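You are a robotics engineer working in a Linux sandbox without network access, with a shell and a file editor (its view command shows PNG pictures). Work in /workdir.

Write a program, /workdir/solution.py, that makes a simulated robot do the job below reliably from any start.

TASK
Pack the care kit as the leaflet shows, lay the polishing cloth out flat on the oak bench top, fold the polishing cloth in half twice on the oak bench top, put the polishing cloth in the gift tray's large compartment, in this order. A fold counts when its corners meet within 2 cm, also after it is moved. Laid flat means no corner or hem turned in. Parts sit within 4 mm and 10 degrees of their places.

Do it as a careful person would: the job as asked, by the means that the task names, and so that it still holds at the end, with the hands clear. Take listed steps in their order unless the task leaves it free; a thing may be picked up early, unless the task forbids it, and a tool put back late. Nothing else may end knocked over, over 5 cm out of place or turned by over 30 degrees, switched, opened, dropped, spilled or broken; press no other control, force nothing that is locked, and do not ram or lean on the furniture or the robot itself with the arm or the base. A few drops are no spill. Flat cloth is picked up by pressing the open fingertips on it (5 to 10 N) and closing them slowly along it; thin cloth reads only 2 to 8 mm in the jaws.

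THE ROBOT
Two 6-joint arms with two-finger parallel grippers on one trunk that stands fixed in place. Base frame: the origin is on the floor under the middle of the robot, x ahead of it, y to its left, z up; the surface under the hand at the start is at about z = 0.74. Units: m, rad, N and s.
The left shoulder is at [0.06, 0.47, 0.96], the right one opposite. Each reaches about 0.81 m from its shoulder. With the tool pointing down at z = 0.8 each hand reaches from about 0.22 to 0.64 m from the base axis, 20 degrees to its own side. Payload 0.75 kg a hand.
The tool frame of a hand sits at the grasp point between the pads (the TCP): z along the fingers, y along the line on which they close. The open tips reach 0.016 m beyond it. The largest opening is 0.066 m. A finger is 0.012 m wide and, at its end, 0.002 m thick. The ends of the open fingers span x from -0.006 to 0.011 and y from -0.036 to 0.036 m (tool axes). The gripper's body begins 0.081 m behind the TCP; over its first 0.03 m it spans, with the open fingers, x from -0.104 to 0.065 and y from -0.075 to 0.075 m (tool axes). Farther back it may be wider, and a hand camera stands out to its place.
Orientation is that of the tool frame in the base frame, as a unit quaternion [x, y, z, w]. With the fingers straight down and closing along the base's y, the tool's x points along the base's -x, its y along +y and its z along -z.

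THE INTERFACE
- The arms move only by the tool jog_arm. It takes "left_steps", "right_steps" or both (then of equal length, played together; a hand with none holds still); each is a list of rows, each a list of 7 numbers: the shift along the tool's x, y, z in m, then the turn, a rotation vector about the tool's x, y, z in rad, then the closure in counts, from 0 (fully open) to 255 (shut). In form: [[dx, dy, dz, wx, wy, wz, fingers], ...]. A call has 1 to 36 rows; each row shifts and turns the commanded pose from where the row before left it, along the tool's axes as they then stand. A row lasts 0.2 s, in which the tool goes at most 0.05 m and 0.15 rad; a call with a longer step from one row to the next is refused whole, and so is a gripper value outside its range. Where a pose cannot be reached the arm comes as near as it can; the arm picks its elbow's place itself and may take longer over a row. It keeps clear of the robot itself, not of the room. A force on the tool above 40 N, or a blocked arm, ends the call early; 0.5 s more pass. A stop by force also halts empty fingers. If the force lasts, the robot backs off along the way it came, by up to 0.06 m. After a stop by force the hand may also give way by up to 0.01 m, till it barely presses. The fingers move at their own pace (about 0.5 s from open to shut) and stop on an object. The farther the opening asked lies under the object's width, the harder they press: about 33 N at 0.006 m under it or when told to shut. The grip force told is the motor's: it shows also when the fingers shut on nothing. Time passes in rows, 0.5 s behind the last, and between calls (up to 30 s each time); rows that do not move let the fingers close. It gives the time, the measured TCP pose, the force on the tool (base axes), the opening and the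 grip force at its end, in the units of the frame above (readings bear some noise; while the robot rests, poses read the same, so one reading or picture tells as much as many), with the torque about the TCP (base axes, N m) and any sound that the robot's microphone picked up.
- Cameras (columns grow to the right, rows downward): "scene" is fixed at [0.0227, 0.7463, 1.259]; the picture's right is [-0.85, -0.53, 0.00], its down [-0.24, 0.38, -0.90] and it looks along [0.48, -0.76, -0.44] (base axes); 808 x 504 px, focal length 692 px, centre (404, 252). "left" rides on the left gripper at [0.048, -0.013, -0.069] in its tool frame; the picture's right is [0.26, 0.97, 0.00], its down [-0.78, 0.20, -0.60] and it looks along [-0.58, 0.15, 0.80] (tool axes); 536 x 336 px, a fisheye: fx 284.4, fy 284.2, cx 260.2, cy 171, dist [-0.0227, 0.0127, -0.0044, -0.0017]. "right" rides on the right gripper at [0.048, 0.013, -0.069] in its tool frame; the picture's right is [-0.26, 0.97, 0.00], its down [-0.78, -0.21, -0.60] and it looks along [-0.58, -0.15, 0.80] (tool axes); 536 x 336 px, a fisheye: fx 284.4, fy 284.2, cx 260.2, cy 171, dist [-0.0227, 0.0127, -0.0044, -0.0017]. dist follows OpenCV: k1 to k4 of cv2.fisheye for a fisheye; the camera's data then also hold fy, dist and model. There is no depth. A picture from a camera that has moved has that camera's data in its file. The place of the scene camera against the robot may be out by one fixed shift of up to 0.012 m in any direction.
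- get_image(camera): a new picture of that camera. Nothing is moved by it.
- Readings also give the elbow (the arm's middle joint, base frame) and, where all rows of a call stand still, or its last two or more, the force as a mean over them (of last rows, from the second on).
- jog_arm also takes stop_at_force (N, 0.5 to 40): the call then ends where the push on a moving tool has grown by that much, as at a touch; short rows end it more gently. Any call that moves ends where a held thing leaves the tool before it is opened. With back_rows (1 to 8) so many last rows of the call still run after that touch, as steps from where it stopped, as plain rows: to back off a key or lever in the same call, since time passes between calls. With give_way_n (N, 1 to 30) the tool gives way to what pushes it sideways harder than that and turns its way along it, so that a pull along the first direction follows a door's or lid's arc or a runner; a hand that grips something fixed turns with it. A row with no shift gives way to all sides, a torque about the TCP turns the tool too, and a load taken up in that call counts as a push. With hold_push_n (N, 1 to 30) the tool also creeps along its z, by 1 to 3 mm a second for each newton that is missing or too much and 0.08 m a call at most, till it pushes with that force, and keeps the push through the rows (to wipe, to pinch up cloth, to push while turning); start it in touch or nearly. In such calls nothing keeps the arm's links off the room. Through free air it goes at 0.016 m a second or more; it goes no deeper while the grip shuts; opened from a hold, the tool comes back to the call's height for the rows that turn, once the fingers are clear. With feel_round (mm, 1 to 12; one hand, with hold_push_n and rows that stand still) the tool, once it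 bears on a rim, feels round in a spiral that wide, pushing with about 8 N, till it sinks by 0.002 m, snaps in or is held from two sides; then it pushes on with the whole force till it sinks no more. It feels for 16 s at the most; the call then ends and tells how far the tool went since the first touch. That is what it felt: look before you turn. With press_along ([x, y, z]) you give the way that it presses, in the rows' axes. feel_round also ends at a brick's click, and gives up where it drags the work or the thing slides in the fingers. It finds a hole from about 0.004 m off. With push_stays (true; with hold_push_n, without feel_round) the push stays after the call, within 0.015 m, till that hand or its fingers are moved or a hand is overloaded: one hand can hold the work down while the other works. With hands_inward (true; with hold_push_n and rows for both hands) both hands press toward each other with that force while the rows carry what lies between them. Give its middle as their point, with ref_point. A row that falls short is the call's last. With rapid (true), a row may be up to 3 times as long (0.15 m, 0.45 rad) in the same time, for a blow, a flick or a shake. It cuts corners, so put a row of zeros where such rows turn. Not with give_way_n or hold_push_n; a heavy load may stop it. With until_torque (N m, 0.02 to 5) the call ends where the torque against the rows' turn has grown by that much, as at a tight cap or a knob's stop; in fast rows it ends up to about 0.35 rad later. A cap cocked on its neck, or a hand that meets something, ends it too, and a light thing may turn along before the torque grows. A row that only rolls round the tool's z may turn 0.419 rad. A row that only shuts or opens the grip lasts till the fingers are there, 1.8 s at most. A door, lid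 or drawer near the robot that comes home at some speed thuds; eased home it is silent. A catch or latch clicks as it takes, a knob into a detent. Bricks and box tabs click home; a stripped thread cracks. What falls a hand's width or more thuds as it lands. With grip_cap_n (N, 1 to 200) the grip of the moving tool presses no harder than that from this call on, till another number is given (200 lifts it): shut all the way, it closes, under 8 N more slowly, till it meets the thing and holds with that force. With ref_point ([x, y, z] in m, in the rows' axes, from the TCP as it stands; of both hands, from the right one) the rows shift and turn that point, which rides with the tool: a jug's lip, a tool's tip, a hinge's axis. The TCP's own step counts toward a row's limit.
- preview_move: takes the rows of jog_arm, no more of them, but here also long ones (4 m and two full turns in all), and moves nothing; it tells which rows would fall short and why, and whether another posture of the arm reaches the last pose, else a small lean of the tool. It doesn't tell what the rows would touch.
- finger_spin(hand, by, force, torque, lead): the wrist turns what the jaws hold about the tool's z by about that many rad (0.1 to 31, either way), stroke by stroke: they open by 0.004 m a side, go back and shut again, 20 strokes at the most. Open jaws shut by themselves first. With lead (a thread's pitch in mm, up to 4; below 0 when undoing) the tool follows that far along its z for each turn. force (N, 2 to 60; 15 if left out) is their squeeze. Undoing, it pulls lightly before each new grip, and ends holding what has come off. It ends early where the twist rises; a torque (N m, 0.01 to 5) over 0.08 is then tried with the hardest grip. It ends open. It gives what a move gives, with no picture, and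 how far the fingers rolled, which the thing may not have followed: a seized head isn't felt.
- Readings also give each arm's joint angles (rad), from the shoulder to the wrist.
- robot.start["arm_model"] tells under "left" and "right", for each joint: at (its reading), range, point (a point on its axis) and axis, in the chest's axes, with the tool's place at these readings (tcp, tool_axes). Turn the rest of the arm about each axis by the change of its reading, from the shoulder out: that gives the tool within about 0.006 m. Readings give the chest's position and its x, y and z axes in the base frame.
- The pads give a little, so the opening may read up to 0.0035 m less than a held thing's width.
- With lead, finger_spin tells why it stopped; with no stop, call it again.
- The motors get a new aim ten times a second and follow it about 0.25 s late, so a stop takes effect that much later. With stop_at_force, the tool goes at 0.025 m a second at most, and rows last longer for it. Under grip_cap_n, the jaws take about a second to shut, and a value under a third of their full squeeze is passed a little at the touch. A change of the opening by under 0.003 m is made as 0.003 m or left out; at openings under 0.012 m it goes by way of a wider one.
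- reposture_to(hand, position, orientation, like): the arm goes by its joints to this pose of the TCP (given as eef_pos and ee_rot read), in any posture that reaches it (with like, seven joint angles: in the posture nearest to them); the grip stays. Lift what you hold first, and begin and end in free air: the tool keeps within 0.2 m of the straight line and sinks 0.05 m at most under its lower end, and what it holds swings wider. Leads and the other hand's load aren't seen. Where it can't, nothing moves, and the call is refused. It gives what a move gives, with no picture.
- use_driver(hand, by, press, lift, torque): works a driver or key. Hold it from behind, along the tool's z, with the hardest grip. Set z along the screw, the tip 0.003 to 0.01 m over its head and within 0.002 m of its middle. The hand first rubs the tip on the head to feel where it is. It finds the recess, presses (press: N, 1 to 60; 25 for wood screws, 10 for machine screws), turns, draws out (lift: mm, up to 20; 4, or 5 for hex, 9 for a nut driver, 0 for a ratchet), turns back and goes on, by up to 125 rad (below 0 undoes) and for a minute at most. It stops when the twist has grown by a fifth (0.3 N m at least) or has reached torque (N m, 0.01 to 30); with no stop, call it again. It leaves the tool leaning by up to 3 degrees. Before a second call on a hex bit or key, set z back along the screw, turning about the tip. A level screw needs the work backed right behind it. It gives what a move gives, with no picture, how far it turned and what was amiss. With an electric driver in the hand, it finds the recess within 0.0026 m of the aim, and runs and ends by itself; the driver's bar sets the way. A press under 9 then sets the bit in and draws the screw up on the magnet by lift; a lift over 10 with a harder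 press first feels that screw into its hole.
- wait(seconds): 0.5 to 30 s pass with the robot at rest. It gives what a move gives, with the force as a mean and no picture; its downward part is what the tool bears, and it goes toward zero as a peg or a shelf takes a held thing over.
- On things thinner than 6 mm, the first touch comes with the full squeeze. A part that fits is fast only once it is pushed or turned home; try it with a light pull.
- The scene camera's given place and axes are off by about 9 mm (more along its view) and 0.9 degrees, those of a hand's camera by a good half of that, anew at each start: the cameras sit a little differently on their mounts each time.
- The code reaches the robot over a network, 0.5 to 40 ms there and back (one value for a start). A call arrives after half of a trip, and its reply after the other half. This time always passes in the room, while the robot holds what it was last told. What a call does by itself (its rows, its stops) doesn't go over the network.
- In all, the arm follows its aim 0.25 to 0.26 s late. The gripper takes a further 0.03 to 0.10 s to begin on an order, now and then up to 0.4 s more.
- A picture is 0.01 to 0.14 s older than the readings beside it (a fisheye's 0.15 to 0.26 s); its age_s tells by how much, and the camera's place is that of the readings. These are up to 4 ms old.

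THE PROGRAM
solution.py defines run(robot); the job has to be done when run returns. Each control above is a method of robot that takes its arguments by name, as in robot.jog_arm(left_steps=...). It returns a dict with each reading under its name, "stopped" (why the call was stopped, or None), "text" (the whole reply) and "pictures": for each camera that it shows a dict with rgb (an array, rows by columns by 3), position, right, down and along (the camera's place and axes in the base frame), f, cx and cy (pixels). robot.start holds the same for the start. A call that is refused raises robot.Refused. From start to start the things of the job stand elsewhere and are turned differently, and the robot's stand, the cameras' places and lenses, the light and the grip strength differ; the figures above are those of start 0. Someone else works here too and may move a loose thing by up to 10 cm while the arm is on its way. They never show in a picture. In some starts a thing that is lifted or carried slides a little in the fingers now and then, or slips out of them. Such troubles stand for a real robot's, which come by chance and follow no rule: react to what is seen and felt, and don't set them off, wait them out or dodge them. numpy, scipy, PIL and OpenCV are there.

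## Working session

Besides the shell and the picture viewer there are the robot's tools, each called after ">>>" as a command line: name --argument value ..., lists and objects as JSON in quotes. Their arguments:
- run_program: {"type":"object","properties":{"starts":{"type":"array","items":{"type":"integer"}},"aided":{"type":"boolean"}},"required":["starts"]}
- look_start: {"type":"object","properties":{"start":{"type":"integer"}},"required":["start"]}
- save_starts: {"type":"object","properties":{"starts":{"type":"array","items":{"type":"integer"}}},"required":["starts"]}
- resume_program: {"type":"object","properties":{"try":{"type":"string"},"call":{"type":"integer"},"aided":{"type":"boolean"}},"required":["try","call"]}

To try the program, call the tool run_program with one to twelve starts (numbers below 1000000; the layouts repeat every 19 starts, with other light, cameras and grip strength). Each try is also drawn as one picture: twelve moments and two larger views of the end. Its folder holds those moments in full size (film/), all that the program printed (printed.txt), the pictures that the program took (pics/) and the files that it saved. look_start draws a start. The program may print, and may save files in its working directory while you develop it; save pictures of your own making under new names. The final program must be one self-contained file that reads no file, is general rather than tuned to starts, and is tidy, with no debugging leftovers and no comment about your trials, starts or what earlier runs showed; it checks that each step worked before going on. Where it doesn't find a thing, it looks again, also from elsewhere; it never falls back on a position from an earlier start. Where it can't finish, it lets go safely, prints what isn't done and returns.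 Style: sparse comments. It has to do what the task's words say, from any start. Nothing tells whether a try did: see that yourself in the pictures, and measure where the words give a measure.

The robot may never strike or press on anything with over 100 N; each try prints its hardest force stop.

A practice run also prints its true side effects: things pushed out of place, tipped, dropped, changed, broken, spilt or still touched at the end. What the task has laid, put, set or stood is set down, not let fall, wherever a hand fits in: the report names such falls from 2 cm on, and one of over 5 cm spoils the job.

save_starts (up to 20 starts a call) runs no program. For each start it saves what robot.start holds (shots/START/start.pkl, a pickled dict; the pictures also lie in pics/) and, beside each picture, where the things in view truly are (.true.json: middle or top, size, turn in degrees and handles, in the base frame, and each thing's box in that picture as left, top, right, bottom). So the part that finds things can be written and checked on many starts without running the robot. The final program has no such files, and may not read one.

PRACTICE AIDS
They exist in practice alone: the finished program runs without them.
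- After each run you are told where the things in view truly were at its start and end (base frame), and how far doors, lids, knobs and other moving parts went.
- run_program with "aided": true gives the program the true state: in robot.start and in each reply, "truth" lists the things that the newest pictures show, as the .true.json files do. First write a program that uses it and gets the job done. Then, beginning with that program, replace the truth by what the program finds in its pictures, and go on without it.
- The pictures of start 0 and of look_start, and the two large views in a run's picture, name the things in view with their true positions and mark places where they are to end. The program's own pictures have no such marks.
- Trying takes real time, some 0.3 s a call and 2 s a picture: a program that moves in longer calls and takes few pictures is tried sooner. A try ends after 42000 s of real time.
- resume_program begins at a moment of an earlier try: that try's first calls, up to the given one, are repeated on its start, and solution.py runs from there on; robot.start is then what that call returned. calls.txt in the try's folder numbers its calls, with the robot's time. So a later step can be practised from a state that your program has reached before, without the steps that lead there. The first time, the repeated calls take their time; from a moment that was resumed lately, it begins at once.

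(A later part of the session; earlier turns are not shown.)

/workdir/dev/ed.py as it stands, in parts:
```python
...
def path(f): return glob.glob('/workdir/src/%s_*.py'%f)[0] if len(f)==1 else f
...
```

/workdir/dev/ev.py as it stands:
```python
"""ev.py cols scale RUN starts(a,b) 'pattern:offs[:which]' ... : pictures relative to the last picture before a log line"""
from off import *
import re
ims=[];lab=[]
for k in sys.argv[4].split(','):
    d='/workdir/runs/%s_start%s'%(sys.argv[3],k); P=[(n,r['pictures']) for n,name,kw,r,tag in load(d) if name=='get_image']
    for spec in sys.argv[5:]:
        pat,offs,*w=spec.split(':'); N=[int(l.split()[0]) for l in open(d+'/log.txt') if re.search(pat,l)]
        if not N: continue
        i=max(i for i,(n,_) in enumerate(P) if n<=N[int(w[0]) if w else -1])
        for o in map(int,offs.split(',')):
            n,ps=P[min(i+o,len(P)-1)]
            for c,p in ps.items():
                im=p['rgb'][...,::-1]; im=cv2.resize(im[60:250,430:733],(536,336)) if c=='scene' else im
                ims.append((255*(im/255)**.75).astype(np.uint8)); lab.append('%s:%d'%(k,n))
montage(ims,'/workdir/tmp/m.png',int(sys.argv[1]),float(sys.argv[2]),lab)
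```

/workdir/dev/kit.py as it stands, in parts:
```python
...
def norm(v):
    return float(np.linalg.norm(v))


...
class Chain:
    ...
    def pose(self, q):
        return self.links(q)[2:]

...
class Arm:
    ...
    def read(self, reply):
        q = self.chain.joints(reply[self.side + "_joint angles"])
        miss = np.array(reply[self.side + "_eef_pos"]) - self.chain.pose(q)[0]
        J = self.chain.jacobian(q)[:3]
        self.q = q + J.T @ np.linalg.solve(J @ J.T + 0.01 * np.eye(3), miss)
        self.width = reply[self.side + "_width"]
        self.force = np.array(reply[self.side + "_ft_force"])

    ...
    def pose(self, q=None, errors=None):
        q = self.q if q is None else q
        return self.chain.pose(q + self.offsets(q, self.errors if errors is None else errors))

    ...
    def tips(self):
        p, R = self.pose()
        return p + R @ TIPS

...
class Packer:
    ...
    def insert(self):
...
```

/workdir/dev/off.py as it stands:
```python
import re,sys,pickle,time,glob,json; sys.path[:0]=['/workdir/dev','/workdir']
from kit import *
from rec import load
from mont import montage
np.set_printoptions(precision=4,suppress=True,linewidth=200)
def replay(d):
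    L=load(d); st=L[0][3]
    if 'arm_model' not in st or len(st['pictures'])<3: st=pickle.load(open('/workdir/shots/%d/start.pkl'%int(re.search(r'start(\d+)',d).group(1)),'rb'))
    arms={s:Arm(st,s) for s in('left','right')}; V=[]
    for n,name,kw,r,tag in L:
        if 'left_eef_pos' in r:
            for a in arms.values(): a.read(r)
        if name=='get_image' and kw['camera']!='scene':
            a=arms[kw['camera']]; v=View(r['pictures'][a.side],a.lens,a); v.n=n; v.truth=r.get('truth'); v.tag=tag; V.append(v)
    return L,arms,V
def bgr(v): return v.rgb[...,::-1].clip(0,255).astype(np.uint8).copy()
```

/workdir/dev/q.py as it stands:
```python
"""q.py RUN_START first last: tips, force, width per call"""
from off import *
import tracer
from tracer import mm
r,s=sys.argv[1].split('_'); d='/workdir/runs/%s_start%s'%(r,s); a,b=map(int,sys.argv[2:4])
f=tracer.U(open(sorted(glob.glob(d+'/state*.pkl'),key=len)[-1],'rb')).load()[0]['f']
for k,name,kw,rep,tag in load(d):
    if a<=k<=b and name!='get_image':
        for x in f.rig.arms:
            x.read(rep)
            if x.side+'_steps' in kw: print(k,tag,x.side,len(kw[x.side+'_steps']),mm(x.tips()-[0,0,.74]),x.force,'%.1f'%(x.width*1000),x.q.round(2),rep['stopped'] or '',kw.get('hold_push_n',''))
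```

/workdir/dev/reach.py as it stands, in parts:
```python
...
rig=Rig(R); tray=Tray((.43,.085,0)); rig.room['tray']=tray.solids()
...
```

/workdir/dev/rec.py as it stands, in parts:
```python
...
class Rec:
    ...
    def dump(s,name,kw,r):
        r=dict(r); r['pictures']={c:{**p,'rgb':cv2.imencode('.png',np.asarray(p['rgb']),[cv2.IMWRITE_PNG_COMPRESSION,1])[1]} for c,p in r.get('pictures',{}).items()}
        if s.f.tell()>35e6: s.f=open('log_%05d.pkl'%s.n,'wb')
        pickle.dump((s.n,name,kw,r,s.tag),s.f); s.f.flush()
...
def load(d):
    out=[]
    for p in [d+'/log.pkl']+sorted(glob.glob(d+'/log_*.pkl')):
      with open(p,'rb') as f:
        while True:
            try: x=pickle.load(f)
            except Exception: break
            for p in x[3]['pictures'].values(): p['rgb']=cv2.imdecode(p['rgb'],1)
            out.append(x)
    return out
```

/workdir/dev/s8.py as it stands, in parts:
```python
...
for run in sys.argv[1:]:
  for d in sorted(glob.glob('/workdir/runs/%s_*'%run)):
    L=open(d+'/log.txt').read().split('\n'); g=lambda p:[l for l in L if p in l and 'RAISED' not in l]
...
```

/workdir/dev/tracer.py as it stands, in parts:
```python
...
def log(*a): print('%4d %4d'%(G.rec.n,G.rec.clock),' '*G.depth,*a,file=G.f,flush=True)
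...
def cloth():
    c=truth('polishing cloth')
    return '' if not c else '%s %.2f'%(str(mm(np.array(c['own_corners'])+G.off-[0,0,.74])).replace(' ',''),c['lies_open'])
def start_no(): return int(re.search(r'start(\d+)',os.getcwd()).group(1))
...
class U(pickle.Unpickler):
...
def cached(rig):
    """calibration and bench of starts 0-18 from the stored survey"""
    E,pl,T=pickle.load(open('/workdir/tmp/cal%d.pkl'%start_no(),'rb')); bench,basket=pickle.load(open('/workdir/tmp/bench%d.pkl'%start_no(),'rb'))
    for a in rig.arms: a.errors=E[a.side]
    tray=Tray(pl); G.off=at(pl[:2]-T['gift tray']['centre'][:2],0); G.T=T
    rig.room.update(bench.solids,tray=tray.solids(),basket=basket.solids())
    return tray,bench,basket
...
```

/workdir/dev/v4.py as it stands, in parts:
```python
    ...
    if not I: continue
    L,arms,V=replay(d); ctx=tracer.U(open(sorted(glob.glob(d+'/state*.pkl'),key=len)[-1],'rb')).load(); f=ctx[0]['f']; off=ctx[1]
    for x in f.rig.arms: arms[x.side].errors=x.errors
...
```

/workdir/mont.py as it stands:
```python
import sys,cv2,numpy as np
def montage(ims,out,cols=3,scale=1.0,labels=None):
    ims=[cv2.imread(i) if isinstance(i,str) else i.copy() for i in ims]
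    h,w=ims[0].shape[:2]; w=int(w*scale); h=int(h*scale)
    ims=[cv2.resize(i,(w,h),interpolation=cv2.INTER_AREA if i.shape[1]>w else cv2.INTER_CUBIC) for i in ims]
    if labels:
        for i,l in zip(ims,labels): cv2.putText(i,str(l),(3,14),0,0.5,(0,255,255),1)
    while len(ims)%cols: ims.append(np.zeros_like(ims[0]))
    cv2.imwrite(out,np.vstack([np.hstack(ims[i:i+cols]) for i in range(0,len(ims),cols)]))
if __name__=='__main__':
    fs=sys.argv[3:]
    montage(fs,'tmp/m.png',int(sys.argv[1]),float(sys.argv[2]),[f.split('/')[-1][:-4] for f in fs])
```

```bash
cd /workdir; cat src/d_rig.py; sed -n '/^def tip_pose/,$p' src/c_arm.py
```

```text
class Stopped(Trouble):
    """The robot ended a move early."""


class Rig:
    """Both arms and the cameras."""

    def __init__(self, robot):
        self.robot, self.clock = robot, robot.start["clock"]
        self.left, self.right = self.arms = Arm(robot.start, "left"), Arm(robot.start, "right")
        self.scene_lens = Lens(robot.start["pictures"]["scene"])
        self.room = {"bench": [Solid((0.7, 0, BENCH_Z - 0.1), np.eye(3), (0.6, 1.0, 0.1))],
                     "trunk": [Solid((0, 0, 0.7), np.eye(3), (0.178, 0.6, 0.135))]}

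    def other(self, arm):
        return self.right if arm is self.left else self.left

    def look(self, arm=None):
        name = arm.side if arm else "scene"
        return View(self.robot.get_image(camera=name)["pictures"][name], arm.lens if arm else self.scene_lens, arm)

    def play(self, rows, trust=0.5, **options):
        """Runs jog rows; `trust` is how much of the miss at the end is put down to the commanded pose."""
        count = len(next(iter(rows.values())))
        for i in range(0, count, 36):
            try:
                reply = self.robot.jog_arm(**{a.side + "_steps": r[i:i + 36] for a, r in rows.items()}, **options)
            except self.robot.Refused as refusal:
                reply = dict(self.robot.wait(seconds=0.5), stopped=str(refusal))
            self.clock = reply["clock"]
            for arm in self.arms:
                arm.read(reply)
            astray = i + 36 >= count and trust and any(arm.astray() for arm in rows)
            if reply["stopped"] or astray:
                for arm in rows:
                    arm.rest()
                raise Stopped(reply["stopped"] or "an arm has not got to its goal")
        for arm in rows:
            arm.command = arm.chain.pose(arm.goal + arm.lead + trust * (arm.q - arm.goal))

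    def follow(self, tracks, speed=0.2, opening=None, still=0, **options):
        """Moves along tracks of joint angles, of one length for both arms, at a limited pace."""
        tracks = {a: np.vstack([a.goal] + list(t)) for a, t in tracks.items()}
        cost = 1e-6
        for arm, track in tracks.items():
            poses = [arm.chain.pose(q) for q in track]
            cost = np.maximum(cost, [max(norm(b[0] - a[0]) / min(0.2 * speed, 0.042), norm(rotvec(a[1].T @ b[1])) / 0.12)
                                     for a, b in zip(poses, poses[1:])])
            cost = np.maximum(cost, np.abs(np.diff(track, axis=0)).max(1) / 0.14)
        clock = np.r_[0, np.cumsum(cost)]
        times = np.linspace(0, clock[-1], math.ceil(clock[-1]) + 1)[1:]
        if clock[-1] > 2 and speed > 0.05:
            times = np.r_[0.3 * times[0], times[:-1], clock[-1] - 0.3 * times[0], clock[-1]]
        rows = {}
        for arm, track in tracks.items():
            steps = np.column_stack([np.interp(times, clock, column) for column in track.T])
            width = arm.opening if opening is None else opening
            rows[arm] = [arm.row(q, width) for q in list(steps) + [steps[-1]] * still]
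        self.play(rows, **options)

    def move(self, paths, speed=0.2, **options):
        """Moves tools in straight lines through lists of poses."""
        tracks = {arm: arm.track(poses) for arm, poses in paths.items()}
        if any(track is None for track in tracks.values()):
            raise Trouble("a pose is out of reach")
        self.follow(tracks, speed, **options)

    def home_in(self, arm, pose, point):
        """Comes down to a pose until a point of the tool reads true; friction then acts alike on the way on down."""
        p, R = pose
        q, back = arm.solve(p, R), arm.solve(p + 0.008 * UP, R)
        if q is None or back is None:
            raise Trouble("a pose is out of reach")
        back += 0.004 * np.sign(back - q)
        for _ in range(4):
            self.play({arm: [arm.row(k, arm.opening) for k in (back, back, (back + q) / 2, q, q)]}, trust=0.6)
            place, facing = arm.pose()
            if norm((place + facing @ point - p - R @ point) * (1, 1, 0.25)) < 0.0011:
                return

    def push(self, arm, rows, force, **options):
        """Runs rows while the tool bears down with a force."""
        with contextlib.suppress(Stopped):
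            self.play({arm: rows}, trust=0, hold_push_n=force, press_along=(-arm.aim()[1][2]).tolist(), **options)
            arm.goal = arm.q.copy()
            p, R = arm.chain.pose(arm.q + arm.lead)
            arm.command = p - 0.003 * UP, R

    def grip(self, arms, opening, rows=1, **options):
        steps = {a: [a.row(a.goal, w) for w in np.linspace(a.opening, opening, rows + 1)[1:]] for a in arms}
        self.play(steps, trust=0.0, **options)

    def gap(self, points, ignore=()):
        """The least distance from points to the known things in the room."""
        return min(solid.gaps(points).min() for name, solids in self.room.items() if name not in ignore
                   for solid in solids)

    def hand_gap(self, pose, opening, ignore=(), touch=()):
        """The room round a hand at a pose; its fingers alone may touch the things named in `touch`."""
        p, R = pose
        return min(self.gap(p + finger_points(round(opening, 3)) @ R.T, (*ignore, *touch)),
                   self.gap(p + HAND_BODY @ R.T, ignore) - 0.003)

    def arm_gap(self, arm, q, opening=None):
        (p, R), opening = arm.pose(q), arm.opening if opening is None else opening
        points = np.vstack([finger_points(round(opening, 3)), HAND_BODY, arm.load])
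        return min(self.gap(p + points @ R.T), self.gap(arm.balls(q)[3:12]) - 0.03)

    def apart(self, arm, q, other_q=None):
        other = self.other(arm)
        offsets = arm.balls(q)[:, None] - other.balls(other.goal if other_q is None else other_q)
        return float((np.linalg.norm(offsets, axis=-1) - BALL_RADII - BALL_RADII[:, None]).min())

    def route(self, arm, q, opening):
        """Joint angles by which the arm gets to q clear of the room and the other arm, or None."""
        def raised(q, z, pull):
            p, R = arm.pose(q)
            p = at(p - pull * unit(at(p - arm.chain.shoulder, 0)), max(z, p[2]))
            lifted = arm.solve(p, arm.leaning(p, R))
            return q if lifted is None or np.abs(lifted - q).max() > 1.2 else lifted

        def clear(way):
            track = np.vstack([np.linspace(a, b, int(np.abs((b - a) * [1, 1, 1, 0.4, 0.4, 0.2]).max() / 0.04) + 2)[1:]
                               for a, b in zip(way, way[1:])])
            for k in track:
                p = arm.pose(k)[0]
                need = min([0.018] + [gap - 0.003 + 0.1 * max(0.0, norm(p - place) - 0.04) for place, gap in ends])
                if self.arm_gap(arm, k, opening) < need or self.apart(arm, k) < between:
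                    return None
            return track
        ends = [(arm.pose(k)[0], self.arm_gap(arm, k, opening)) for k in (arm.goal, q)]
        between = min(0.015, self.apart(arm, arm.goal) - 0.003)
        for z, pull in ((0, 0), (0.84, 0), (0.87, 0), (0.9, 0), (0.93, 0), (0.96, 0.06), (0.87, 0.15), (1.05, 0.04), (1.05, 0.15)):
            track = clear([arm.goal, raised(arm.goal, z, pull), raised(q, z, pull), q] if z else [arm.goal, q])
            if track is not None:
                return track
        return None

    def go(self, arm, q, opening=None, speed=0.2, alone=True, **options):
        """Takes an arm through free air to joint angles q; if it works alone, the other one makes way."""
        if q is None:
            raise Trouble("a pose is out of reach")
        widest = max(arm.opening, opening or 0.0, arm.width)
        track = self.route(arm, q, widest)
        if track is None and alone:
            self.park(self.other(arm))
            track = self.route(arm, q, widest)
        if track is None:
            raise Trouble(f"there is no free way for the {arm.side} arm")
        self.follow({arm: track}, speed, opening, **options)

    def park(self, arm):
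        q = arm.solve(arm.chain.shoulder + [0.27, -0.05 * arm.outward, 0.07], downward(0))
        if np.abs(q - arm.goal).max() > 0.1:
            self.go(arm, q, alone=False)
def tip_pose(xy, height, R):
    """The tool's pose with its fingertips at a height over a place on the bench."""
    return at(xy, BENCH_Z + height + 0.005 * abs(R[2, 0])) - R @ TIPS, R


def finger_pose(xy, height, R, opening):
    """The pose of a leaning tool with the lower of its fingertips at a height over a place."""
    return tip_pose(xy, height, R)[0] + R[:, 1] * np.sign(R[2, 1]) * opening / 2, R


class Arm:
    """One arm and its camera. `errors` holds joint offsets, joint sag, and the camera's shift and turn."""
    SPREAD = np.array([0.03, 0.015, 0.015, 0.06, 0.03, 0.02] + [0.002, 0.002, 0.002] + [0.005] * 3 + [0.006] * 3)
    LAG = np.array([0.002, 0.019, 0.006, 0.0015, 0.003, 0.001])

    def __init__(self, start, side):
        self.side = side
        self.chain = Chain(start["arm_model"][side], np.array(start["chest position"]))
        self.outward = math.copysign(1.0, self.chain.shoulder[1])
        self.errors = np.zeros(len(self.SPREAD))
        self.read(start)
        self.rest()
        self.opening, self.load = OPEN, np.zeros((0, 3))
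        picture, (p, R) = start["pictures"][side], self.chain.pose(self.q)
        axes = np.column_stack([picture[k] for k in ("right", "down", "along")])
        self.nominal_mount = R.T @ (picture["position"] - p), Rotation.from_matrix(R.T @ axes).as_matrix()
        self.lens, self.gains = Lens(picture), np.ones(3, np.float32)

    def read(self, reply):
        q = self.chain.joints(reply[self.side + "_joint angles"])
        miss = np.array(reply[self.side + "_eef_pos"]) - self.chain.pose(q)[0]
        J = self.chain.jacobian(q)[:3]
        self.q = q + J.T @ np.linalg.solve(J @ J.T + 0.01 * np.eye(3), miss)
        self.width = reply[self.side + "_width"]
        self.force = np.array(reply[self.side + "_ft_force"])

    def rest(self):
        """Takes the measured pose as the commanded one."""
        self.goal, self.lead, self.command = self.q.copy(), np.zeros(6), self.chain.pose(self.q)

    def astray(self):
        (p, R), (wanted, facing) = self.pose(), self.aim()
        return norm(p - wanted) > 0.045 or norm(rotvec(R.T @ facing)) > 0.2

    def offsets(self, q, errors):
        bend = np.array([0, math.sin(q[1] + self.chain.crook), math.sin(q[1] + q[2]) - 1, math.sin(q[3]), 0, 0])
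        return errors[:6] + bend * np.r_[0, errors[6:9], 0, 0]

    def pose(self, q=None, errors=None):
        q = self.q if q is None else q
        return self.chain.pose(q + self.offsets(q, self.errors if errors is None else errors))

    def aim(self):
        return self.pose(self.goal)

    def solve(self, p, R, slack=0.0):
        q = self.chain.solve(p, R, slack)
        return None if q is None else q - self.offsets(q, self.errors)

    def leaning(self, p, R, slack=0.012):
        """R, leant away from the shoulder as little as brings the place p into reach."""
        axis = unit(np.cross(at(p - self.chain.shoulder, 0), UP))
        for lean in np.arange(0, 1.3, 0.02):
            leant = rot(axis * lean) @ R
            if self.chain.solve(p, leant, slack) is not None:
                return leant
        return R

    def track(self, poses, q=None, pieces=12):
        """Joint angles along straight lines through the poses, or None where the arm cannot follow."""
        q, track = self.goal if q is None else q, []
        p0, R0 = self.pose(q)
        for p, R in poses:
            turn = rotvec(R0.T @ R)
            for t in np.arange(1, pieces + 1) / pieces:
                before, q = q, self.solve(p0 + t * (p - p0), R0 @ rot(turn * t))
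                if q is None or np.abs(q - before).max() > 1.2:
                    return None
                track.append(q)
            p0, R0 = p, R
        return track

    def tips(self):
        p, R = self.pose()
        return p + R @ TIPS

    def upright(self, share=1.0):
        """The tool's orientation with a share of its lean taken out."""
        R = self.aim()[1]
        return blend(R, swing(R[:, 2], -UP) @ R, share)

    def balls(self, q):
        """The middles of balls that cover the arm and the hand."""
        points, _, p, R = self.chain.links(q + self.offsets(q, self.errors))
        return np.vstack([np.linspace(points[1], points[2], 6)[2:], np.linspace(points[2], points[3], 9)[1:],
                          p + HAND_BALLS @ R.T])

    def mount(self, errors=None):
        e = self.errors if errors is None else errors
        return self.nominal_mount[0] + e[9:12], rot(e[12:15]) @ self.nominal_mount[1]

    def camera(self, q, errors=None):
        (p, R), (m, M) = self.pose(q, errors), self.mount(errors)
        return p + R @ m, R @ M

    def clear_pixels(self, width):
        """The part of the hand camera's picture that its own fingers leave free."""
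        clear = (self.lens.grid[..., 2] > 0.5).astype(np.uint8)
        clear[[0, -1]] = clear[:, [0, -1]] = 0
        m, M = self.mount()
        for side in (-1, 1):
            tip, middle, back = (finger_section(width, side, d) for d in (0.0, 0.046, 0.075))
            bulge = np.array([[0, 0, 0], [0, side * 0.014, 0]] * 2)
            for solid in (np.vstack([tip, middle]), np.vstack([middle + bulge, back + bulge * 0.3])):
                t = np.linspace(0, 1, 6)[:, None, None, None]
                points = (solid[:, None] * t + solid[None] * (1 - t)).reshape(-1, 3)
                hull = cv2.convexHull(np.round(self.lens.pixels((points - m) @ M)).astype(np.int32))
                cv2.fillConvexPoly(clear, hull, 0)
        return cv2.erode(clear, disc(2))

    def facing(self, target, distance, R, ray=(-0.3, 0.0, 0.95)):
        """The tool's place from which its camera has the target ahead of the fingertips."""
        return np.asarray(target, float) - R @ (unit(ray) * distance + self.mount()[0])

    def row(self, q, opening):
        """The jog row to joint angles q; it leads each joint by what its friction holds back."""
        change = np.clip(self.lead + 10 * (q - self.goal), -self.LAG, self.LAG) - self.lead
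        p0, R0 = self.command
        for share in (1.0, 0.5, 0.2, 0.0):
            p1, R1 = self.chain.pose(q + self.lead + share * change)
            if norm(p1 - p0) < 0.049:
                break
        shift, turn = R0.T @ (p1 - p0), rotvec(R0.T @ R1)
        shift, turn = shift / max(1.0, norm(shift) / 0.0495), turn / max(1.0, norm(turn) / 0.148)
        self.goal, self.lead, self.opening = q, self.lead + share * change, opening
        self.command = p0 + R0 @ shift, R0 @ rot(turn)
        return [*map(float, shift), *map(float, turn), round(255 * (1 - opening / OPEN))]
```

```bash
cd /workdir/dev; cat > t1.py <<'EOF'
"""t1.py RUNS: caches per call (n,name,tag,tips L,R,widths,corners,tray) into runs/*/track.pkl"""
from off import *
import tracer,os
def quick(d):
    out=[]
    for p in [d+'/log.pkl']+sorted(glob.glob(d+'/log_*.pkl')):
      with open(p,'rb') as f:
        while True:
            try: x=pickle.load(f)
            except Exception: break
            x[3].pop('pictures'); out.append(x)
    return out
def track(d):
    if os.path.exists(d+'/track.pkl'): return pickle.load(open(d+'/track.pkl','rb'))
    ctx,off,_=tracer.U(open(sorted(glob.glob(d+'/state*.pkl'),key=len)[-1],'rb')).load(); f=ctx['f']; T={}; X=[]
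    for k,name,kw,rep,tag in quick(d):
        for t in rep.get('truth') or []: T[t['name']]=t
        if 'left_eef_pos' in rep:
            for a in f.rig.arms: a.read(rep)
        c=T.get('polishing cloth'); tr=T.get('gift tray')
        X.append(dict(n=k,name=name,tag=tag,arms=''.join(s[0] for s in('left','right') if s+'_steps' in kw),push=kw.get('hold_push_n'),tips=[1000*(a.tips()-[0,0,.74]) for a in f.rig.arms],R=[a.pose()[1] for a in f.rig.arms],w=[1000*a.width for a in f.rig.arms],F=[a.force for a in f.rig.arms],
          c=None if not c else 1000*(np.array(c['own_corners'])+off-[0,0,.74]),fresh=any(t['name']=='polishing cloth' for t in rep.get('truth') or []),tray=tr and (np.array(tr['centre'][:2])*1000,tr.get('turn',tr.get('turn_deg'))),stopped=rep.get('stopped'),cloth=c))
    pickle.dump(X,open(d+'/track.pkl','wb')); return X
f=lambda v:str(np.round(v).astype(int).tolist()).replace(' ','')
def dirs(runs): return [d for r in runs for d in sorted(glob.glob('/workdir/runs/%s_*'%r))]
def nm(d): return d.split('/')[-1].replace('start','')
EOF
cat > t2.py <<'EOF'
from t1 import *
for d in dirs(sys.argv[1:]):
    X=track(d); S=[x for x in X if x['tag'] in('take_end','second_fold') and x['name']=='jog_arm']
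    if len(S)<12: continue
    s=[x for x in X if x['tag']=='take_fold'][0]['c']; o=np.argsort(s[:,0]); L4,L3=sorted(o[:2],key=lambda i:s[i,2]); L1,L2=sorted(o[2:],key=lambda i:s[i,2])
    E=[x for x in S if x['tag']=='take_end'][-2:]; F=[x for x in S if x['tag']=='second_fold'][-5:]
    print(nm(d).ljust(6),'z0',f(s[[L3,L4],2]),*[f((x['c'][[L3,L4]]-x['tips'][1])@x['R'][1]) for x in E+F[:1]+F[2:3]],'|',*[f(x['c'][[L3,L4]].mean(0)-F[2]['tips'][1]) for x in F[2:]])
EOF
python3 t2.py 106 107 109; python3 - <<'EOF'
import sys; sys.path.insert(0,'/workdir/dev')
from t1 import *
X=track('/workdir/runs/109_start0'); print(X[-1]['cloth'])
for d in dirs(['109']):
    X=track(d); last=None
    for x in X:
        if x['tray']:
            if last is not None and norm(x['tray'][0]-last)>1: print(nm(d),x['n'],x['tag'],x['name'],x['arms'],f(x['tray'][0]-last))
            last=x['tray'][0]
EOF
```

```text
106_0  z0 [10,1] [[33,22,-23],[32,31,-15]] [[26,-2,-27],[25,8,-19]] [[16,4,-32],[20,7,-24]] [[20,-5,-30],[22,4,-24]] | [18,-26,13] [19,-20,21] [31,-27,-5]
106_1  z0 [2,1] [[32,25,-12],[30,30,-17]] [[24,-1,-17],[23,8,-20]] [[25,-5,-16],[22,6,-23]] [[25,6,-15],[22,7,-24]] | [7,-28,11] [13,-25,13] [24,-26,3]
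106_11 z0 [3,1] [[38,26,-15],[35,32,-20]] [[32,-3,-19],[31,5,-23]] [[30,-3,-16],[25,0,-26]] [[29,-4,-18],[25,2,-28]] | [16,-31,8] [18,-33,7] [22,-33,4]
106_4  z0 [2,1] [[35,30,-20],[34,31,-14]] [[25,5,-28],[29,4,-20]] [[22,-3,-27],[25,9,-19]] [[24,-3,-25],[21,12,-19]] | [10,-28,12] [9,-21,22] [19,-24,4]
106_6  z0 [15,3] [[30,17,-24],[18,23,-5]] [[26,3,-27],[15,3,-5]] [[22,-5,-28],[16,0,-5]] [[23,-4,-26],[19,0,-4]] | [12,-23,3] [9,-34,4] [19,-35,-5]
106_7  z0 [8,1] [[33,21,-18],[31,32,-19]] [[29,2,-21],[27,8,-22]] [[28,-1,-21],[21,3,-28]] [[27,-4,-23],[22,3,-28]] | [18,-29,11] [18,-40,11] [30,-42,8]
106_8  z0 [4,1] [[37,30,-23],[36,34,-17]] [[29,1,-30],[31,6,-21]] [[27,-1,-26],[28,7,-21]] [[26,-3,-27],[27,6,-24]] | [15,-32,12] [22,-8,24] [29,-13,10]
106_9  z0 [6,1] [[32,26,-14],[33,31,-18]] [[27,-2,-19],[28,6,-21]] [[27,-6,-15],[25,6,-21]] [[21,-11,-14],[25,2,-22]] | [15,-26,3] [12,-24,11] [17,-28,-8]
107_0  z0 [4,2] [[30,29,-11],[32,33,-13]] [[26,5,-13],[26,12,-16]] [[19,-10,-16],[6,17,131]] [[25,-2,-17],[-61,74,102]] | [-54,21,-4] [-54,15,-4] [-38,21,-7]
107_10 z0 [9,1] [[38,14,-13],[13,24,-27]] [[33,-2,-17],[3,0,-31]] [[32,-6,-16],[-8,-3,-27]] [[31,-6,-19],[-8,-3,-32]] | [20,-16,12] [21,-11,20] [27,-19,-10]
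107_12 z0 [2,1] [[38,33,-19],[20,31,-11]] [[31,13,-22],[15,5,-19]] [[32,0,-26],[14,2,-19]] [[33,-7,-25],[13,1,-20]] | [17,-26,7] [19,-19,16] [27,-21,2]
107_13 z0 [8,1] [[38,24,-20],[36,31,-19]] [[32,3,-24],[29,8,-22]] [[31,-4,-21],[23,9,-24]] [[30,1,-23],[24,6,-26]] | [13,-32,12] [8,-38,16] [17,-37,17]
107_15 z0 [9,1] [[30,21,-18],[36,31,-18]] [[27,3,-18],[30,6,-21]] [[28,2,-17],[30,5,-24]] [[28,1,-18],[29,4,-26]] | [12,-33,9] [9,-39,7] [13,-39,-3]
107_2  z0 [26,1] [[24,-3,-14],[26,31,-10]] [[32,-3,-20],[38,12,-22]] [[30,-9,-18],[24,9,-31]] [[25,5,-19],[20,5,-35]] | [14,-29,16] [12,-36,15] [20,-37,7]
107_4  z0 [4,1] [[6,24,-25],[35,30,-12]] [[-4,2,-25],[23,11,-12]] [[-5,1,-22],[25,4,-12]] [[-5,0,-21],[22,7,-13]] | [9,-12,12] [10,-9,17] [23,-10,-3]
109_0  z0 [10,2] [[32,19,-16],[32,30,-18]] [[25,0,-18],[25,4,-22]] [[26,-1,-19],[23,2,-26]] [[28,-4,-19],[25,0,-26]] | [16,-30,7] [18,-45,-1] [21,-45,0]
109_1  z0 [4,1] [[35,25,-10],[31,32,-14]] [[27,-3,-15],[24,5,-20]] [[28,-5,-15],[22,5,-23]] [[29,-1,-15],[23,1,-25]] | [12,-30,7] [14,-21,15] [29,-19,8]
109_13 z0 [12,1] [[30,18,-24],[35,32,-19]] [[26,6,-28],[31,8,-24]] [[23,-4,-26],[26,12,-23]] [[21,-6,-28],[26,7,-28]] | [18,-29,13] [22,-11,31] [40,-14,1]
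109_14 z0 [6,1] [[35,24,-22],[35,35,-19]] [[28,0,-24],[29,8,-23]] [[25,0,-19],[29,6,-19]] [[28,-2,-18],[32,6,-18]] | [10,-33,6] [10,-34,7] [16,-33,0]
109_16 z0 [3,1] [[35,21,-12],[32,33,-11]] [[26,-3,-15],[25,5,-17]] [[29,-5,-16],[21,8,-24]] [[28,3,-18],[21,9,-25]] | [10,-29,12] [13,-21,20] [37,-16,4]
109_17 z0 [17,1] [[34,14,-19],[17,31,-4]] [[29,-3,-21],[20,14,-15]] [[28,-5,-20],[22,9,-25]] [[27,4,-20],[22,7,-27]] | [11,-30,13] [11,-33,14] [28,-30,10]
109_4  z0 [5,1] [[35,26,-16],[23,31,-6]] [[28,3,-19],[19,12,-9]] [[27,0,-16],[18,11,-15]] [[28,3,-14],[18,11,-15]] | [3,-26,8] [5,-16,21] [29,-18,2]
109_6  z0 [4,1] [[31,27,-17],[30,30,-17]] [[26,1,-23],[25,9,-21]] [[24,-5,-23],[23,2,-25]] [[24,-3,-22],[24,2,-24]] | [15,-28,9] [16,-42,1] [19,-42,3]
109_8  z0 [6,1] [[38,25,-18],[36,32,-19]] [[32,-3,-22],[31,4,-25]] [[31,-3,-19],[25,6,-25]] [[30,-6,-19],[25,4,-27]] | [15,-32,8] [20,-8,20] [28,-17,-4]
{'name': 'polishing cloth', 'centre': [0.404, 0.082, 0.75], 'corners': [[0.323, 0.131, 0.756], [0.35, 0.001, 0.746], [0.487, 0.038, 0.746], [0.461, 0.155, 0.759]], 'top_z': 0.767, 'own_corners': [[0.35, 0.001, 0.746], [0.343, 0.013, 0.758], [0.344, 0.017, 0.755], [0.359, 0.002, 0.749]], 'lies_open': 0.26}
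109_0 107 take_hem jog_arm l [5,6]
109_0 115 lay jog_arm lr [1,2]
109_12 112 recover jog_arm l [4,6]
109_14 85 take_hem jog_arm l [4,8]
109_14 93 lay jog_arm lr [0,3]
```

```bash
cd /workdir/dev; cat > t3.py <<'EOF'
from t1 import *
for d in dirs(sys.argv[1:]):
    X=track(d); S=[x for x in X if x['tag'] in('take_end','second_fold') and x['name']=='jog_arm']
    if len(S)<12: continue
    s=[x for x in X if x['tag']=='take_fold'][0]['c']; o=np.argsort(s[:,0]); L4,L3=sorted(o[:2],key=lambda i:s[i,2]); L1,L2=sorted(o[2:],key=lambda i:s[i,2])
    a,b,c=[x for x in S if x['tag']=='second_fold'][-3:]
    print(nm(d).ljust(6),*[f(t) for t in a['tips']],'open',*[f(b['tips'][i]-a['tips'][i]) for i in (0,1)],f(b['w']),f((b['c']-a['c'])[[L1,L3,L4]]),'ret',f((c['c']-b['c'])[[L1,L3,L4]]),b['stopped'] or '')
print(a['R'][0].round(2)); print(a['R'][1].round(2))
EOF
python3 t3.py 106 107 109; ls ../runs/109_start8/film; grep -n "" ../runs/109_start8/calls.txt | sed -n '205,212p' | cut -c1-260
```

```text
106_0  [413,-118,22] [412,-212,15] open [15,14,-8] [-5,-17,0] [18,18] [[0,-9,-1],[4,5,9],[-1,7,7]] ret [[0,1,0],[11,-8,-34],[12,-6,-18]] 
106_1  [424,-91,17] [412,-187,14] open [5,3,-1] [-7,-6,3] [18,18] [[0,-3,0],[4,-4,-3],[7,11,6]] ret [[0,0,0],[14,4,-1],[9,-7,-18]] 
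106_11 [406,-93,17] [399,-187,12] open [7,4,-1] [-5,-6,4] [18,18] [[1,-3,0],[1,-3,0],[3,-2,-2]] ret [[0,0,0],[4,1,0],[4,0,-6]] 
106_4  [412,-111,18] [403,-205,13] open [6,3,-2] [-5,-5,4] [18,19] [[3,0,0],[-2,8,12],[0,6,8]] ret [[0,0,0],[10,-6,-27],[10,0,-9]] 
106_6  [396,-108,23] [390,-207,15] open [12,11,-9] [-4,-10,3] [18,18] [[6,-5,0],[-4,-12,-2],[-1,-10,3]] ret [[2,0,0],[11,-1,-17],[9,-2,-1]] 
106_7  [409,-102,22] [404,-199,13] open [13,12,-10] [-3,-14,2] [18,18] [[0,-14,0],[3,-14,-3],[-3,-9,4]] ret [[1,-1,0],[10,-1,-2],[14,-2,-4]] 
106_8  [408,-97,20] [400,-193,13] open [19,13,-4] [-2,-16,2] [18,18] [[1,8,0],[5,23,14],[8,25,10]] ret [[0,0,0],[11,-5,-17],[3,-6,-11]] 
106_9  [412,-91,17] [404,-186,13] open [4,2,-1] [-5,-4,4] [18,18] [[-1,-1,1],[-3,-3,11],[-2,7,5]] ret [[0,0,-1],[4,-3,-17],[6,-5,-21]] 
107_0  [438,-81,18] [431,-169,13] open [15,12,-2] [-5,-12,4] [19,18] [[-4,-12,-1],[-9,-13,0],[9,2,0]] ret [[1,1,0],[34,11,-6],[-1,1,-1]] 
107_10 [413,-105,21] [410,-206,13] open [4,4,-5] [-6,-6,4] [18,18] [[-2,-3,0],[-3,4,15],[5,5,0]] ret [[0,0,0],[3,-5,-25],[10,-10,-34]] 
107_12 [416,-114,19] [420,-206,15] open [8,6,-3] [-6,-8,0] [18,18] [[-1,-2,0],[4,6,8],[0,9,10]] ret [[0,0,0],[6,-1,-11],[10,-3,-17]] 
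107_13 [409,-91,21] [399,-187,14] open [15,14,-9] [-4,-13,2] [18,18] [[-2,-11,0],[-5,-7,1],[-5,-4,8]] ret [[0,-1,0],[11,0,1],[7,1,0]] 
107_15 [415,-83,22] [402,-175,13] open [12,12,-10] [-5,-12,2] [18,18] [[-4,-4,0],[0,-6,-1],[-5,-5,-2]] ret [[0,0,0],[4,1,-9],[4,-2,-11]] 
107_2  [401,-124,21] [413,-219,14] open [4,3,-5] [-4,-6,2] [18,18] [[-2,-5,1],[-1,-6,-4],[-2,-8,1]] ret [[1,0,0],[6,-1,-6],[9,-2,-10]] 
107_4  [403,-114,17] [407,-207,12] open [1,-1,-1] [-5,-2,5] [18,18] [[3,2,-1],[4,7,8],[-2,-1,3]] ret [[-1,0,0],[18,-3,-31],[8,0,-10]] 
109_0  [413,-87,21] [407,-184,13] open [13,14,-9] [-2,-14,2] [18,18] [[3,-12,0],[1,-14,-6],[3,-16,-9]] ret [[1,0,0],[3,0,2],[2,0,0]] 
109_1  [416,-94,20] [410,-192,13] open [11,9,-4] [-4,-10,3] [19,18] [[2,-4,0],[3,7,11],[0,10,6]] ret [[0,0,0],[14,3,-7],[16,1,-7]] 
109_13 [414,-103,21] [404,-201,13] open [16,14,-10] [-4,-14,1] [19,18] [[-5,-6,0],[2,11,15],[6,26,20]] ret [[0,0,0],[16,2,-34],[21,-9,-26]] 
109_14 [400,-114,22] [388,-210,13] open [4,5,-8] [-5,-5,4] [18,18] [[-3,-1,0],[-2,-3,2],[2,1,1]] ret [[1,0,0],[7,2,-5],[4,1,-9]] 
109_16 [418,-91,21] [411,-184,14] open [11,8,-5] [-4,-12,2] [18,18] [[0,-1,0],[7,7,8],[0,10,8]] ret [[0,0,0],[19,5,-15],[28,4,-17]] 
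109_17 [411,-99,21] [407,-196,13] open [15,12,-6] [-1,-13,4] [18,18] [[1,-11,0],[5,-10,-2],[-5,3,4]] ret [[0,0,0],[18,4,-5],[17,3,-3]] 
109_4  [409,-95,19] [402,-189,14] open [7,5,-3] [-6,-6,3] [18,18] [[1,3,0],[4,10,14],[0,11,11]] ret [[0,-1,0],[21,-2,-23],[26,-3,-14]] 
109_6  [396,-102,20] [386,-203,14] open [14,9,-5] [-6,-11,3] [18,18] [[-2,-11,0],[-2,-15,-10],[3,-12,-6]] ret [[1,0,0],[5,1,2],[1,-2,1]] 
109_8  [403,-86,20] [398,-181,14] open [19,14,-5] [-3,-17,1] [18,18] [[1,3,0],[2,23,18],[7,25,6]] ret [[0,0,0],[9,-9,-25],[7,-10,-22]] 
[[ 0.54 -0.83  0.15]
 [-0.68 -0.53 -0.51]
 [ 0.5   0.17 -0.85]]
[[-0.01 -0.76 -0.65]
 [-0.95 -0.19  0.24]
 [-0.3   0.62 -0.73]]
00_0s.png
01_28s.png
02_53s.png
03_83s.png
04_112s.png
05_144s.png
06_174s.png
07_217s.png
08_274s.png
09_346s.png
10_429s.png
11_515s.png
205:205 420.1 s get_image
206:206 422.9 s jog_arm
207:207 422.9 s get_image
208:208 423.0 s get_image
209:209 425.6 s jog_arm
210:210 425.6 s get_image
211:211 427.1 s jog_arm
212:212 429.4 s jog_arm
```

```bash
cd /workdir/dev
cat > t4.py <<'EOF'
from t1 import *
for d in dirs(sys.argv[1:]):
    X=[x for x in track(d) if x['name']=='jog_arm']; o=[]
    for a,b in zip(X,X[1:]):
        if b['tag'] in('lay','first_fold') and max(a['w'])<8 and min(b['w'])>12:
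            o+=[b['tag'],'%d'%norm(a['tips'][0]-a['tips'][1]),*[f(b['tips'][i]-a['tips'][i]) for i in (0,1)]]
    E=[x for x in X if x['tag']=='take_end'][-1:]+[x for x in X if x['tag']=='second_fold'][-5:-1]
    print(nm(d).ljust(6),*o,'F2',f([norm(x['tips'][0]-x['tips'][1]) for x in E]))
EOF
python3 t4.py 106 109; python3 q.py 109_0 100 110; python3 q.py 109_14 80 87
```

```text
106_0  lay 228 [-3,1,-4] [-4,1,-3] first_fold 233 [-2,-1,-1] [-3,-2,-8] F2 [87,95,98,95,127]
106_1  lay 214 [-4,-1,-2] [-3,1,-2] first_fold 236 [0,0,0] [-1,0,0] F2 [98,96,97,96,107]
106_10 lay 223 [-7,4,-6] [-3,-2,-4] first_fold 234 [-2,2,-1] [0,-1,-3] lay 230 [-11,-2,-3] [-1,1,-1] F2 [840]
106_11 lay 225 [-5,2,-2] [-2,-1,-3] first_fold 237 [0,0,-1] [-1,-1,-3] F2 [95,91,93,94,106]
106_2  lay 187 [-3,0,-1] [-2,-1,-2] first_fold 227 [-2,-1,0] [0,0,-2] F2 []
106_3  lay 225 [-3,3,-4] [-3,1,-2] first_fold 230 [-1,3,-3] [1,1,4] lay 229 [-4,-2,1] [-1,1,-1] F2 [398]
106_4  lay 218 [-3,-2,0] [-2,-1,-2] first_fold 231 [0,0,0] [1,2,-2] F2 [95,93,94,94,103]
106_5  lay 225 [-1,2,-2] [-3,-2,-2] first_fold 227 [-2,1,-2] [-1,-1,-5] lay 231 [-6,-4,3] [-1,-1,-2] F2 [397]
106_6  lay 226 [-2,3,-3] [-2,-2,-4] first_fold 235 [0,0,-1] [0,2,-4] F2 [97,98,100,99,122]
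106_7  lay 192 [-3,0,-2] [-2,0,-3] first_fold 228 [-2,1,-2] [0,3,-2] F2 [92,95,98,97,125]
106_8  lay 225 [-2,5,-6] [-3,-1,-2] first_fold 234 [-1,2,-2] [2,1,-2] F2 [91,94,95,97,129]
106_9  lay 222 [-6,0,-4] [-3,-3,-3] first_fold 232 [-2,-1,0] [-2,0,-5] F2 [95,94,94,95,102]
109_0  lay 226 [-4,1,0] [-3,-1,-3] first_fold 235 [0,1,1] [1,3,0] F2 [97,97,98,97,125]
109_1  lay 230 [-5,-3,1] [-3,0,-3] first_fold 230 [-1,-1,0] [2,3,-2] F2 [97,97,99,98,119]
109_12 lay 216 [-6,3,-2] [-2,-1,-1] F2 []
109_13 lay 226 [-5,-2,1] [-2,-2,-2] first_fold 235 [-2,1,-1] [-1,0,-4] F2 [88,95,98,99,129]
109_14 lay 227 [-3,-1,3] [-4,-3,-2] first_fold 236 [0,1,-1] [-1,1,-2] F2 [94,98,99,97,107]
109_16 lay 227 [-5,0,-1] [-2,0,-2] first_fold 236 [-1,1,-1] [0,0,-3] F2 [96,95,95,94,115]
109_17 lay 227 [-6,0,-1] [-1,0,-2] first_fold 232 [-1,2,0] [-1,1,-1] F2 [94,98,98,97,124]
109_3  lay 227 [-4,-2,1] [-2,-2,-2] F2 []
109_4  lay 225 [-5,-1,-2] [-2,-1,-2] first_fold 233 [-1,0,0] [-1,-1,-8] F2 [96,96,95,94,107]
109_5  lay 227 [-3,0,-2] [-2,0,-3] first_fold 235 [-1,2,-2] [0,1,-2] lay 226 [-3,1,-3] [-3,0,-1] F2 [49]
109_6  lay 227 [-3,1,1] [-2,-3,-4] first_fold 234 [0,0,0] [0,1,-4] F2 [97,101,103,101,124]
109_8  lay 226 [-5,0,-3] [-2,-1,-2] first_fold 234 [0,1,-1] [0,0,-1] F2 [87,92,94,95,128]
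100 take_hem left 20 [334, -148, 55] [ 1.  -2.9  3. ] 50.1 [-1.2   1.09  0.69  0.19  0.95 -0.51]  
102 take_hem left 6 [335, -147, 15] [ 2.5 -5.7  2.1] 29.0 [-1.2   1.14  0.73  0.2   0.85 -0.53]  
103 take_hem left 2 [337, -150, 10] [ 1.3 -3.   5.3] 29.0 [-1.2   1.16  0.72  0.21  0.84 -0.53]  
104 take_hem left 11 [345, -151, 10] [-0.5 -7.3  8. ] 2.6 [-1.18  1.14  0.77  0.21  0.77 -0.52]  5
105 take_hem left 3 [345, -144, 10] [-1.3  0.1  0. ] 2.5 [-1.18  1.13  0.76  0.2   0.81 -0.51]  
107 take_hem left 19 [341, -84, 25] [ 0.4 -4.7  8.2] 2.3 [-0.91  0.88  1.53 -1.87  0.56  1.48]  
108 take_hem right 18 [367, -204, 62] [-5.9 -5.9  3.5] 49.9 [ 0.71  0.42  1.86  0.01  0.88 -1.09]  
110 take_hem right 6 [360, -212, 16] [1.4 1.4 5.4] 28.9 [ 0.71  0.5   1.92  0.01  0.74 -1.1 ]  
80 take_hem left 6 [319, -124, 13] [ 2.8 -5.6  4.2] 29.0 [-1.2   1.16  0.63  0.1   1.01 -0.14]  
81 take_hem left 2 [319, -127, 9] [-7.5 19.1  9. ] 29.2 [-1.2   1.16  0.65  0.1   0.98 -0.13]  
82 take_hem left 11 [333, -128, 9] [-10.9  24.3   8.6] 2.3 [-1.18  1.16  0.66  0.08  0.93 -0.1 ]  5
83 take_hem left 3 [334, -125, 16] [-5.5  9.   0.6] 2.3 [-1.18  1.16  0.63  0.08  0.98 -0.1 ]  
85 take_hem left 20 [329, -66, 24] [-0.1 -5.   7.9] 2.3 [-0.94  0.84  1.63 -1.87  0.52  1.85]  
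86 take_hem right 18 [334, -187, 61] [-8.6 -9.2  2.3] 49.8 [ 0.79  0.39  1.9   0.03  0.85 -0.82]  
```

```bash
cd /workdir/dev; cat s7.py; cat sees.py; grep -n -A8 'F1' ../runs/109_start5/log.txt | cut -c1-200 | head -20; python3 q.py 109_5 172 179
```

```text
"""draw_out: c1 relative to pinch, after draw_out, outcome"""
import re,glob,sys,numpy as np
def C(l): return np.array(eval(re.search(r'\[\[\S*\]\]',l).group(0)),float)
f=lambda v:str(np.round(v).astype(int).tolist()).replace(' ','')
R=[]
for run in sys.argv[1:]:
  for d in sorted(glob.glob('/workdir/runs/%s_*'%run)):
    L=open(d+'/log.txt').read().split('\n'); g=lambda p:[l for l in L if p in l and 'RAISED' not in l]
    if not g('lay@'): continue
    i=L.index(g('draw_out@')[0]); p=[l for l in L[:i] if 'pinch right' in l][-1]; sb=[l for l in L[:L.index(p)] if 'see_basket@' in l][-1]
    b=np.array(eval(re.search(r'\[[^\[\]]*\]',sb).group(0))+[0]); c=C(L[i])-(b+[-20,395,0]); e=C(g('lay@')[0])
    R.append((e[1,2],' '.join([d.split('/')[-1].replace('start','').ljust(6),p.split('True')[-1].replace(', ',','),f(c[1]),f(c[0][:2]),'sep%d'%np.linalg.norm(c[2]-c[3]),'u%d'%len([l for l in L[:L.index(g('lay@')[0])] if 'turn@' in l]),'->',f(e[:2,2]),f([np.linalg.norm((e[i]-e[i+2])[:2])-396 for i in (0,1)])])))
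for _,s in sorted(R): print(s)
"""sees.py cols run:first:count ... : plan views of the cloth at each see"""
from off import *
import re,tracer
ims=[];lab=[]; cols=int(sys.argv[1]); W=1500
for spec in sys.argv[2:]:
  pat,a,n=spec.split(':'); a=list(map(int,a.split(','))); n=int(n)
  for d in sorted(glob.glob('/workdir/runs/'+pat.replace('_','_start'))):
    L,arms,V=replay(d)
    ctx=tracer.U(open(sorted(glob.glob(d+'/state*.pkl'),key=len)[-1],'rb')).load(); off=ctx[1]; f=ctx[0]['f']
    for x in f.rig.arms: arms[x.side].errors=x.errors
    plan=Plan(f.spot(-.04,.42)[:2],f.spot(.4,-.02)[:2],.44*cols/W)
    M=[m for m in (re.match(r'\s*(\d+)\s+\d+\s+see@(\d+)',l) for l in open(d+'/log.txt')) if m]
    for m in [m for x in a for m in [m for m in M if int(m.group(2))>=x][:n]]:
            vs=[v for v in V if int(m.group(2))<v.n<=int(m.group(1))]; im=np.zeros(plan.shape+(3,))
            if not vs: continue
            for v in vs+[vs[min(1,len(vs)-1)]]:
                v.update(); c,s=plan.lay(v,.742); im[s]=c[s]
            im=(255*(im.clip(0,230)/230)**.8)[...,::-1].astype(np.uint8).copy()
            for t in v.truth or []:
                if t['name']=='polishing cloth':
                    for i,p in enumerate(t['own_corners']): cv2.circle(im,tuple(plan.cells(v.on_plane(v.pixels(p+off),.742)).astype(int).tolist()),3,[(0,0,255),(0,255,0),(255,255,0),(0,255,255)][i],1)
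            for x,y,s in re.findall(r'\((\d+),(-?\d+) a\S+ s(\S+)\)',m.string):
                if float(s)>.3: cv2.drawMarker(im,tuple(plan.cells(np.array([int(x),int(y)])/1000).astype(int).tolist()),(0,0,0),cv2.MARKER_CROSS,5)
            ims.append(np.ascontiguousarray(im.transpose(1,0,2)[::-1,::-1])); lab.append(d.split('start')[1]+':'+m.group(2))
montage(ims,'/workdir/tmp/m.png',cols,1,lab)
31: 155  314  F1 [[-6, -6, -5], [-6, 5, -5]]
32- 160  323   turn@155   w24.6/65.9 [[615,-234,1],[339,-235,1],[345,-240,6],[621,-227,6]] 0.51
33- 166  331   see@160  share 0.49 c[471, -172] short 79  w24.6/65.9 [[615,-234,1],[339,-235,1],[345,-240,6],[621,-227,6]] 0.51
34- 172  344    take_fold@167 left 0.010 w2.4/65.9 [[615,-234,1],[342,-242,1],[349,-247,6],[621,-227,6]] 0.51
35- 178  357      stopped stopped in row 5 (right hand): the force on the tool passed its limit at 47 N (the readings are from
36- 178  357   take_end@166 RAISED Stopped('stopped in row 5 (right hand): the force on the tool passed its limit at 47 N (the readings are from 
37- 178  357  second_fold@155 RAISED Stopped('stopped in row 5 (right hand): the force on the tool passed its limit at 47 N (the readings are from 
38- 178  357  TROUBLE stopped in row 5 (right hand): the force on the tool passed its limit at 47 N (the readings are from after the stop); the commanded pose is now the measured one
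39- 182  368  recover@178   w30.4/49.9 [[612,-234,1],[339,-229,1],[344,-233,6],[618,-227,6]] 0.50
172 take_fold left 16 [354, -126, 8] [ 0.8 -2.8  5.3] 2.4 [-1.02  1.04  1.04 -0.54  0.58 -0.59]  3
173 take_end left 8 [351, -122, 13] [  9.7 -14.6 -10.3] 2.3 [-0.97  1.    1.23 -1.2   0.49  0.04]  
174 take_end left 2 [351, -133, 53] [ 0.6  0.9 -7.3] 2.3 [-0.98  0.93  1.23 -1.18  0.49  0.  ]  
175 take_end right 24 [355, -256, 67] [3.2 0.6 5.5] 49.9 [ 0.74  0.22  2.62 -2.66  0.54  1.96]  
177 take_end right 9 [344, -177, 31] [-3.8 -7.2  7.1] 49.9 [ 0.99  0.45  2.41 -2.32  0.59  1.84]  
178 take_end right 12 [351, -171, 22] [-2.  -2.5  5.7] 49.6 [ 0.96  0.49  2.38 -2.42  0.58  1.89] stopped in row 5 (right hand): the force on the tool passed its limit at 47 N (the readings are from after the stop); the commanded pose is now the measured one 
179 recover right 22 [324, -421, 273] [ 1.3  1.6 -7.4] 49.9 [ 0.15 -0.27  1.96  0.08  1.45  0.1 ]  
```

```bash
cd /workdir/dev; python3 ev.py 6 0.5 109 0,8,4,17,16,13,3 'see@:-1:0' 'pinch:0:0' 'see@:-1,0:1' 'pinch:-1:1' 'pinch:-1:2'
```

```text
(no output)
```

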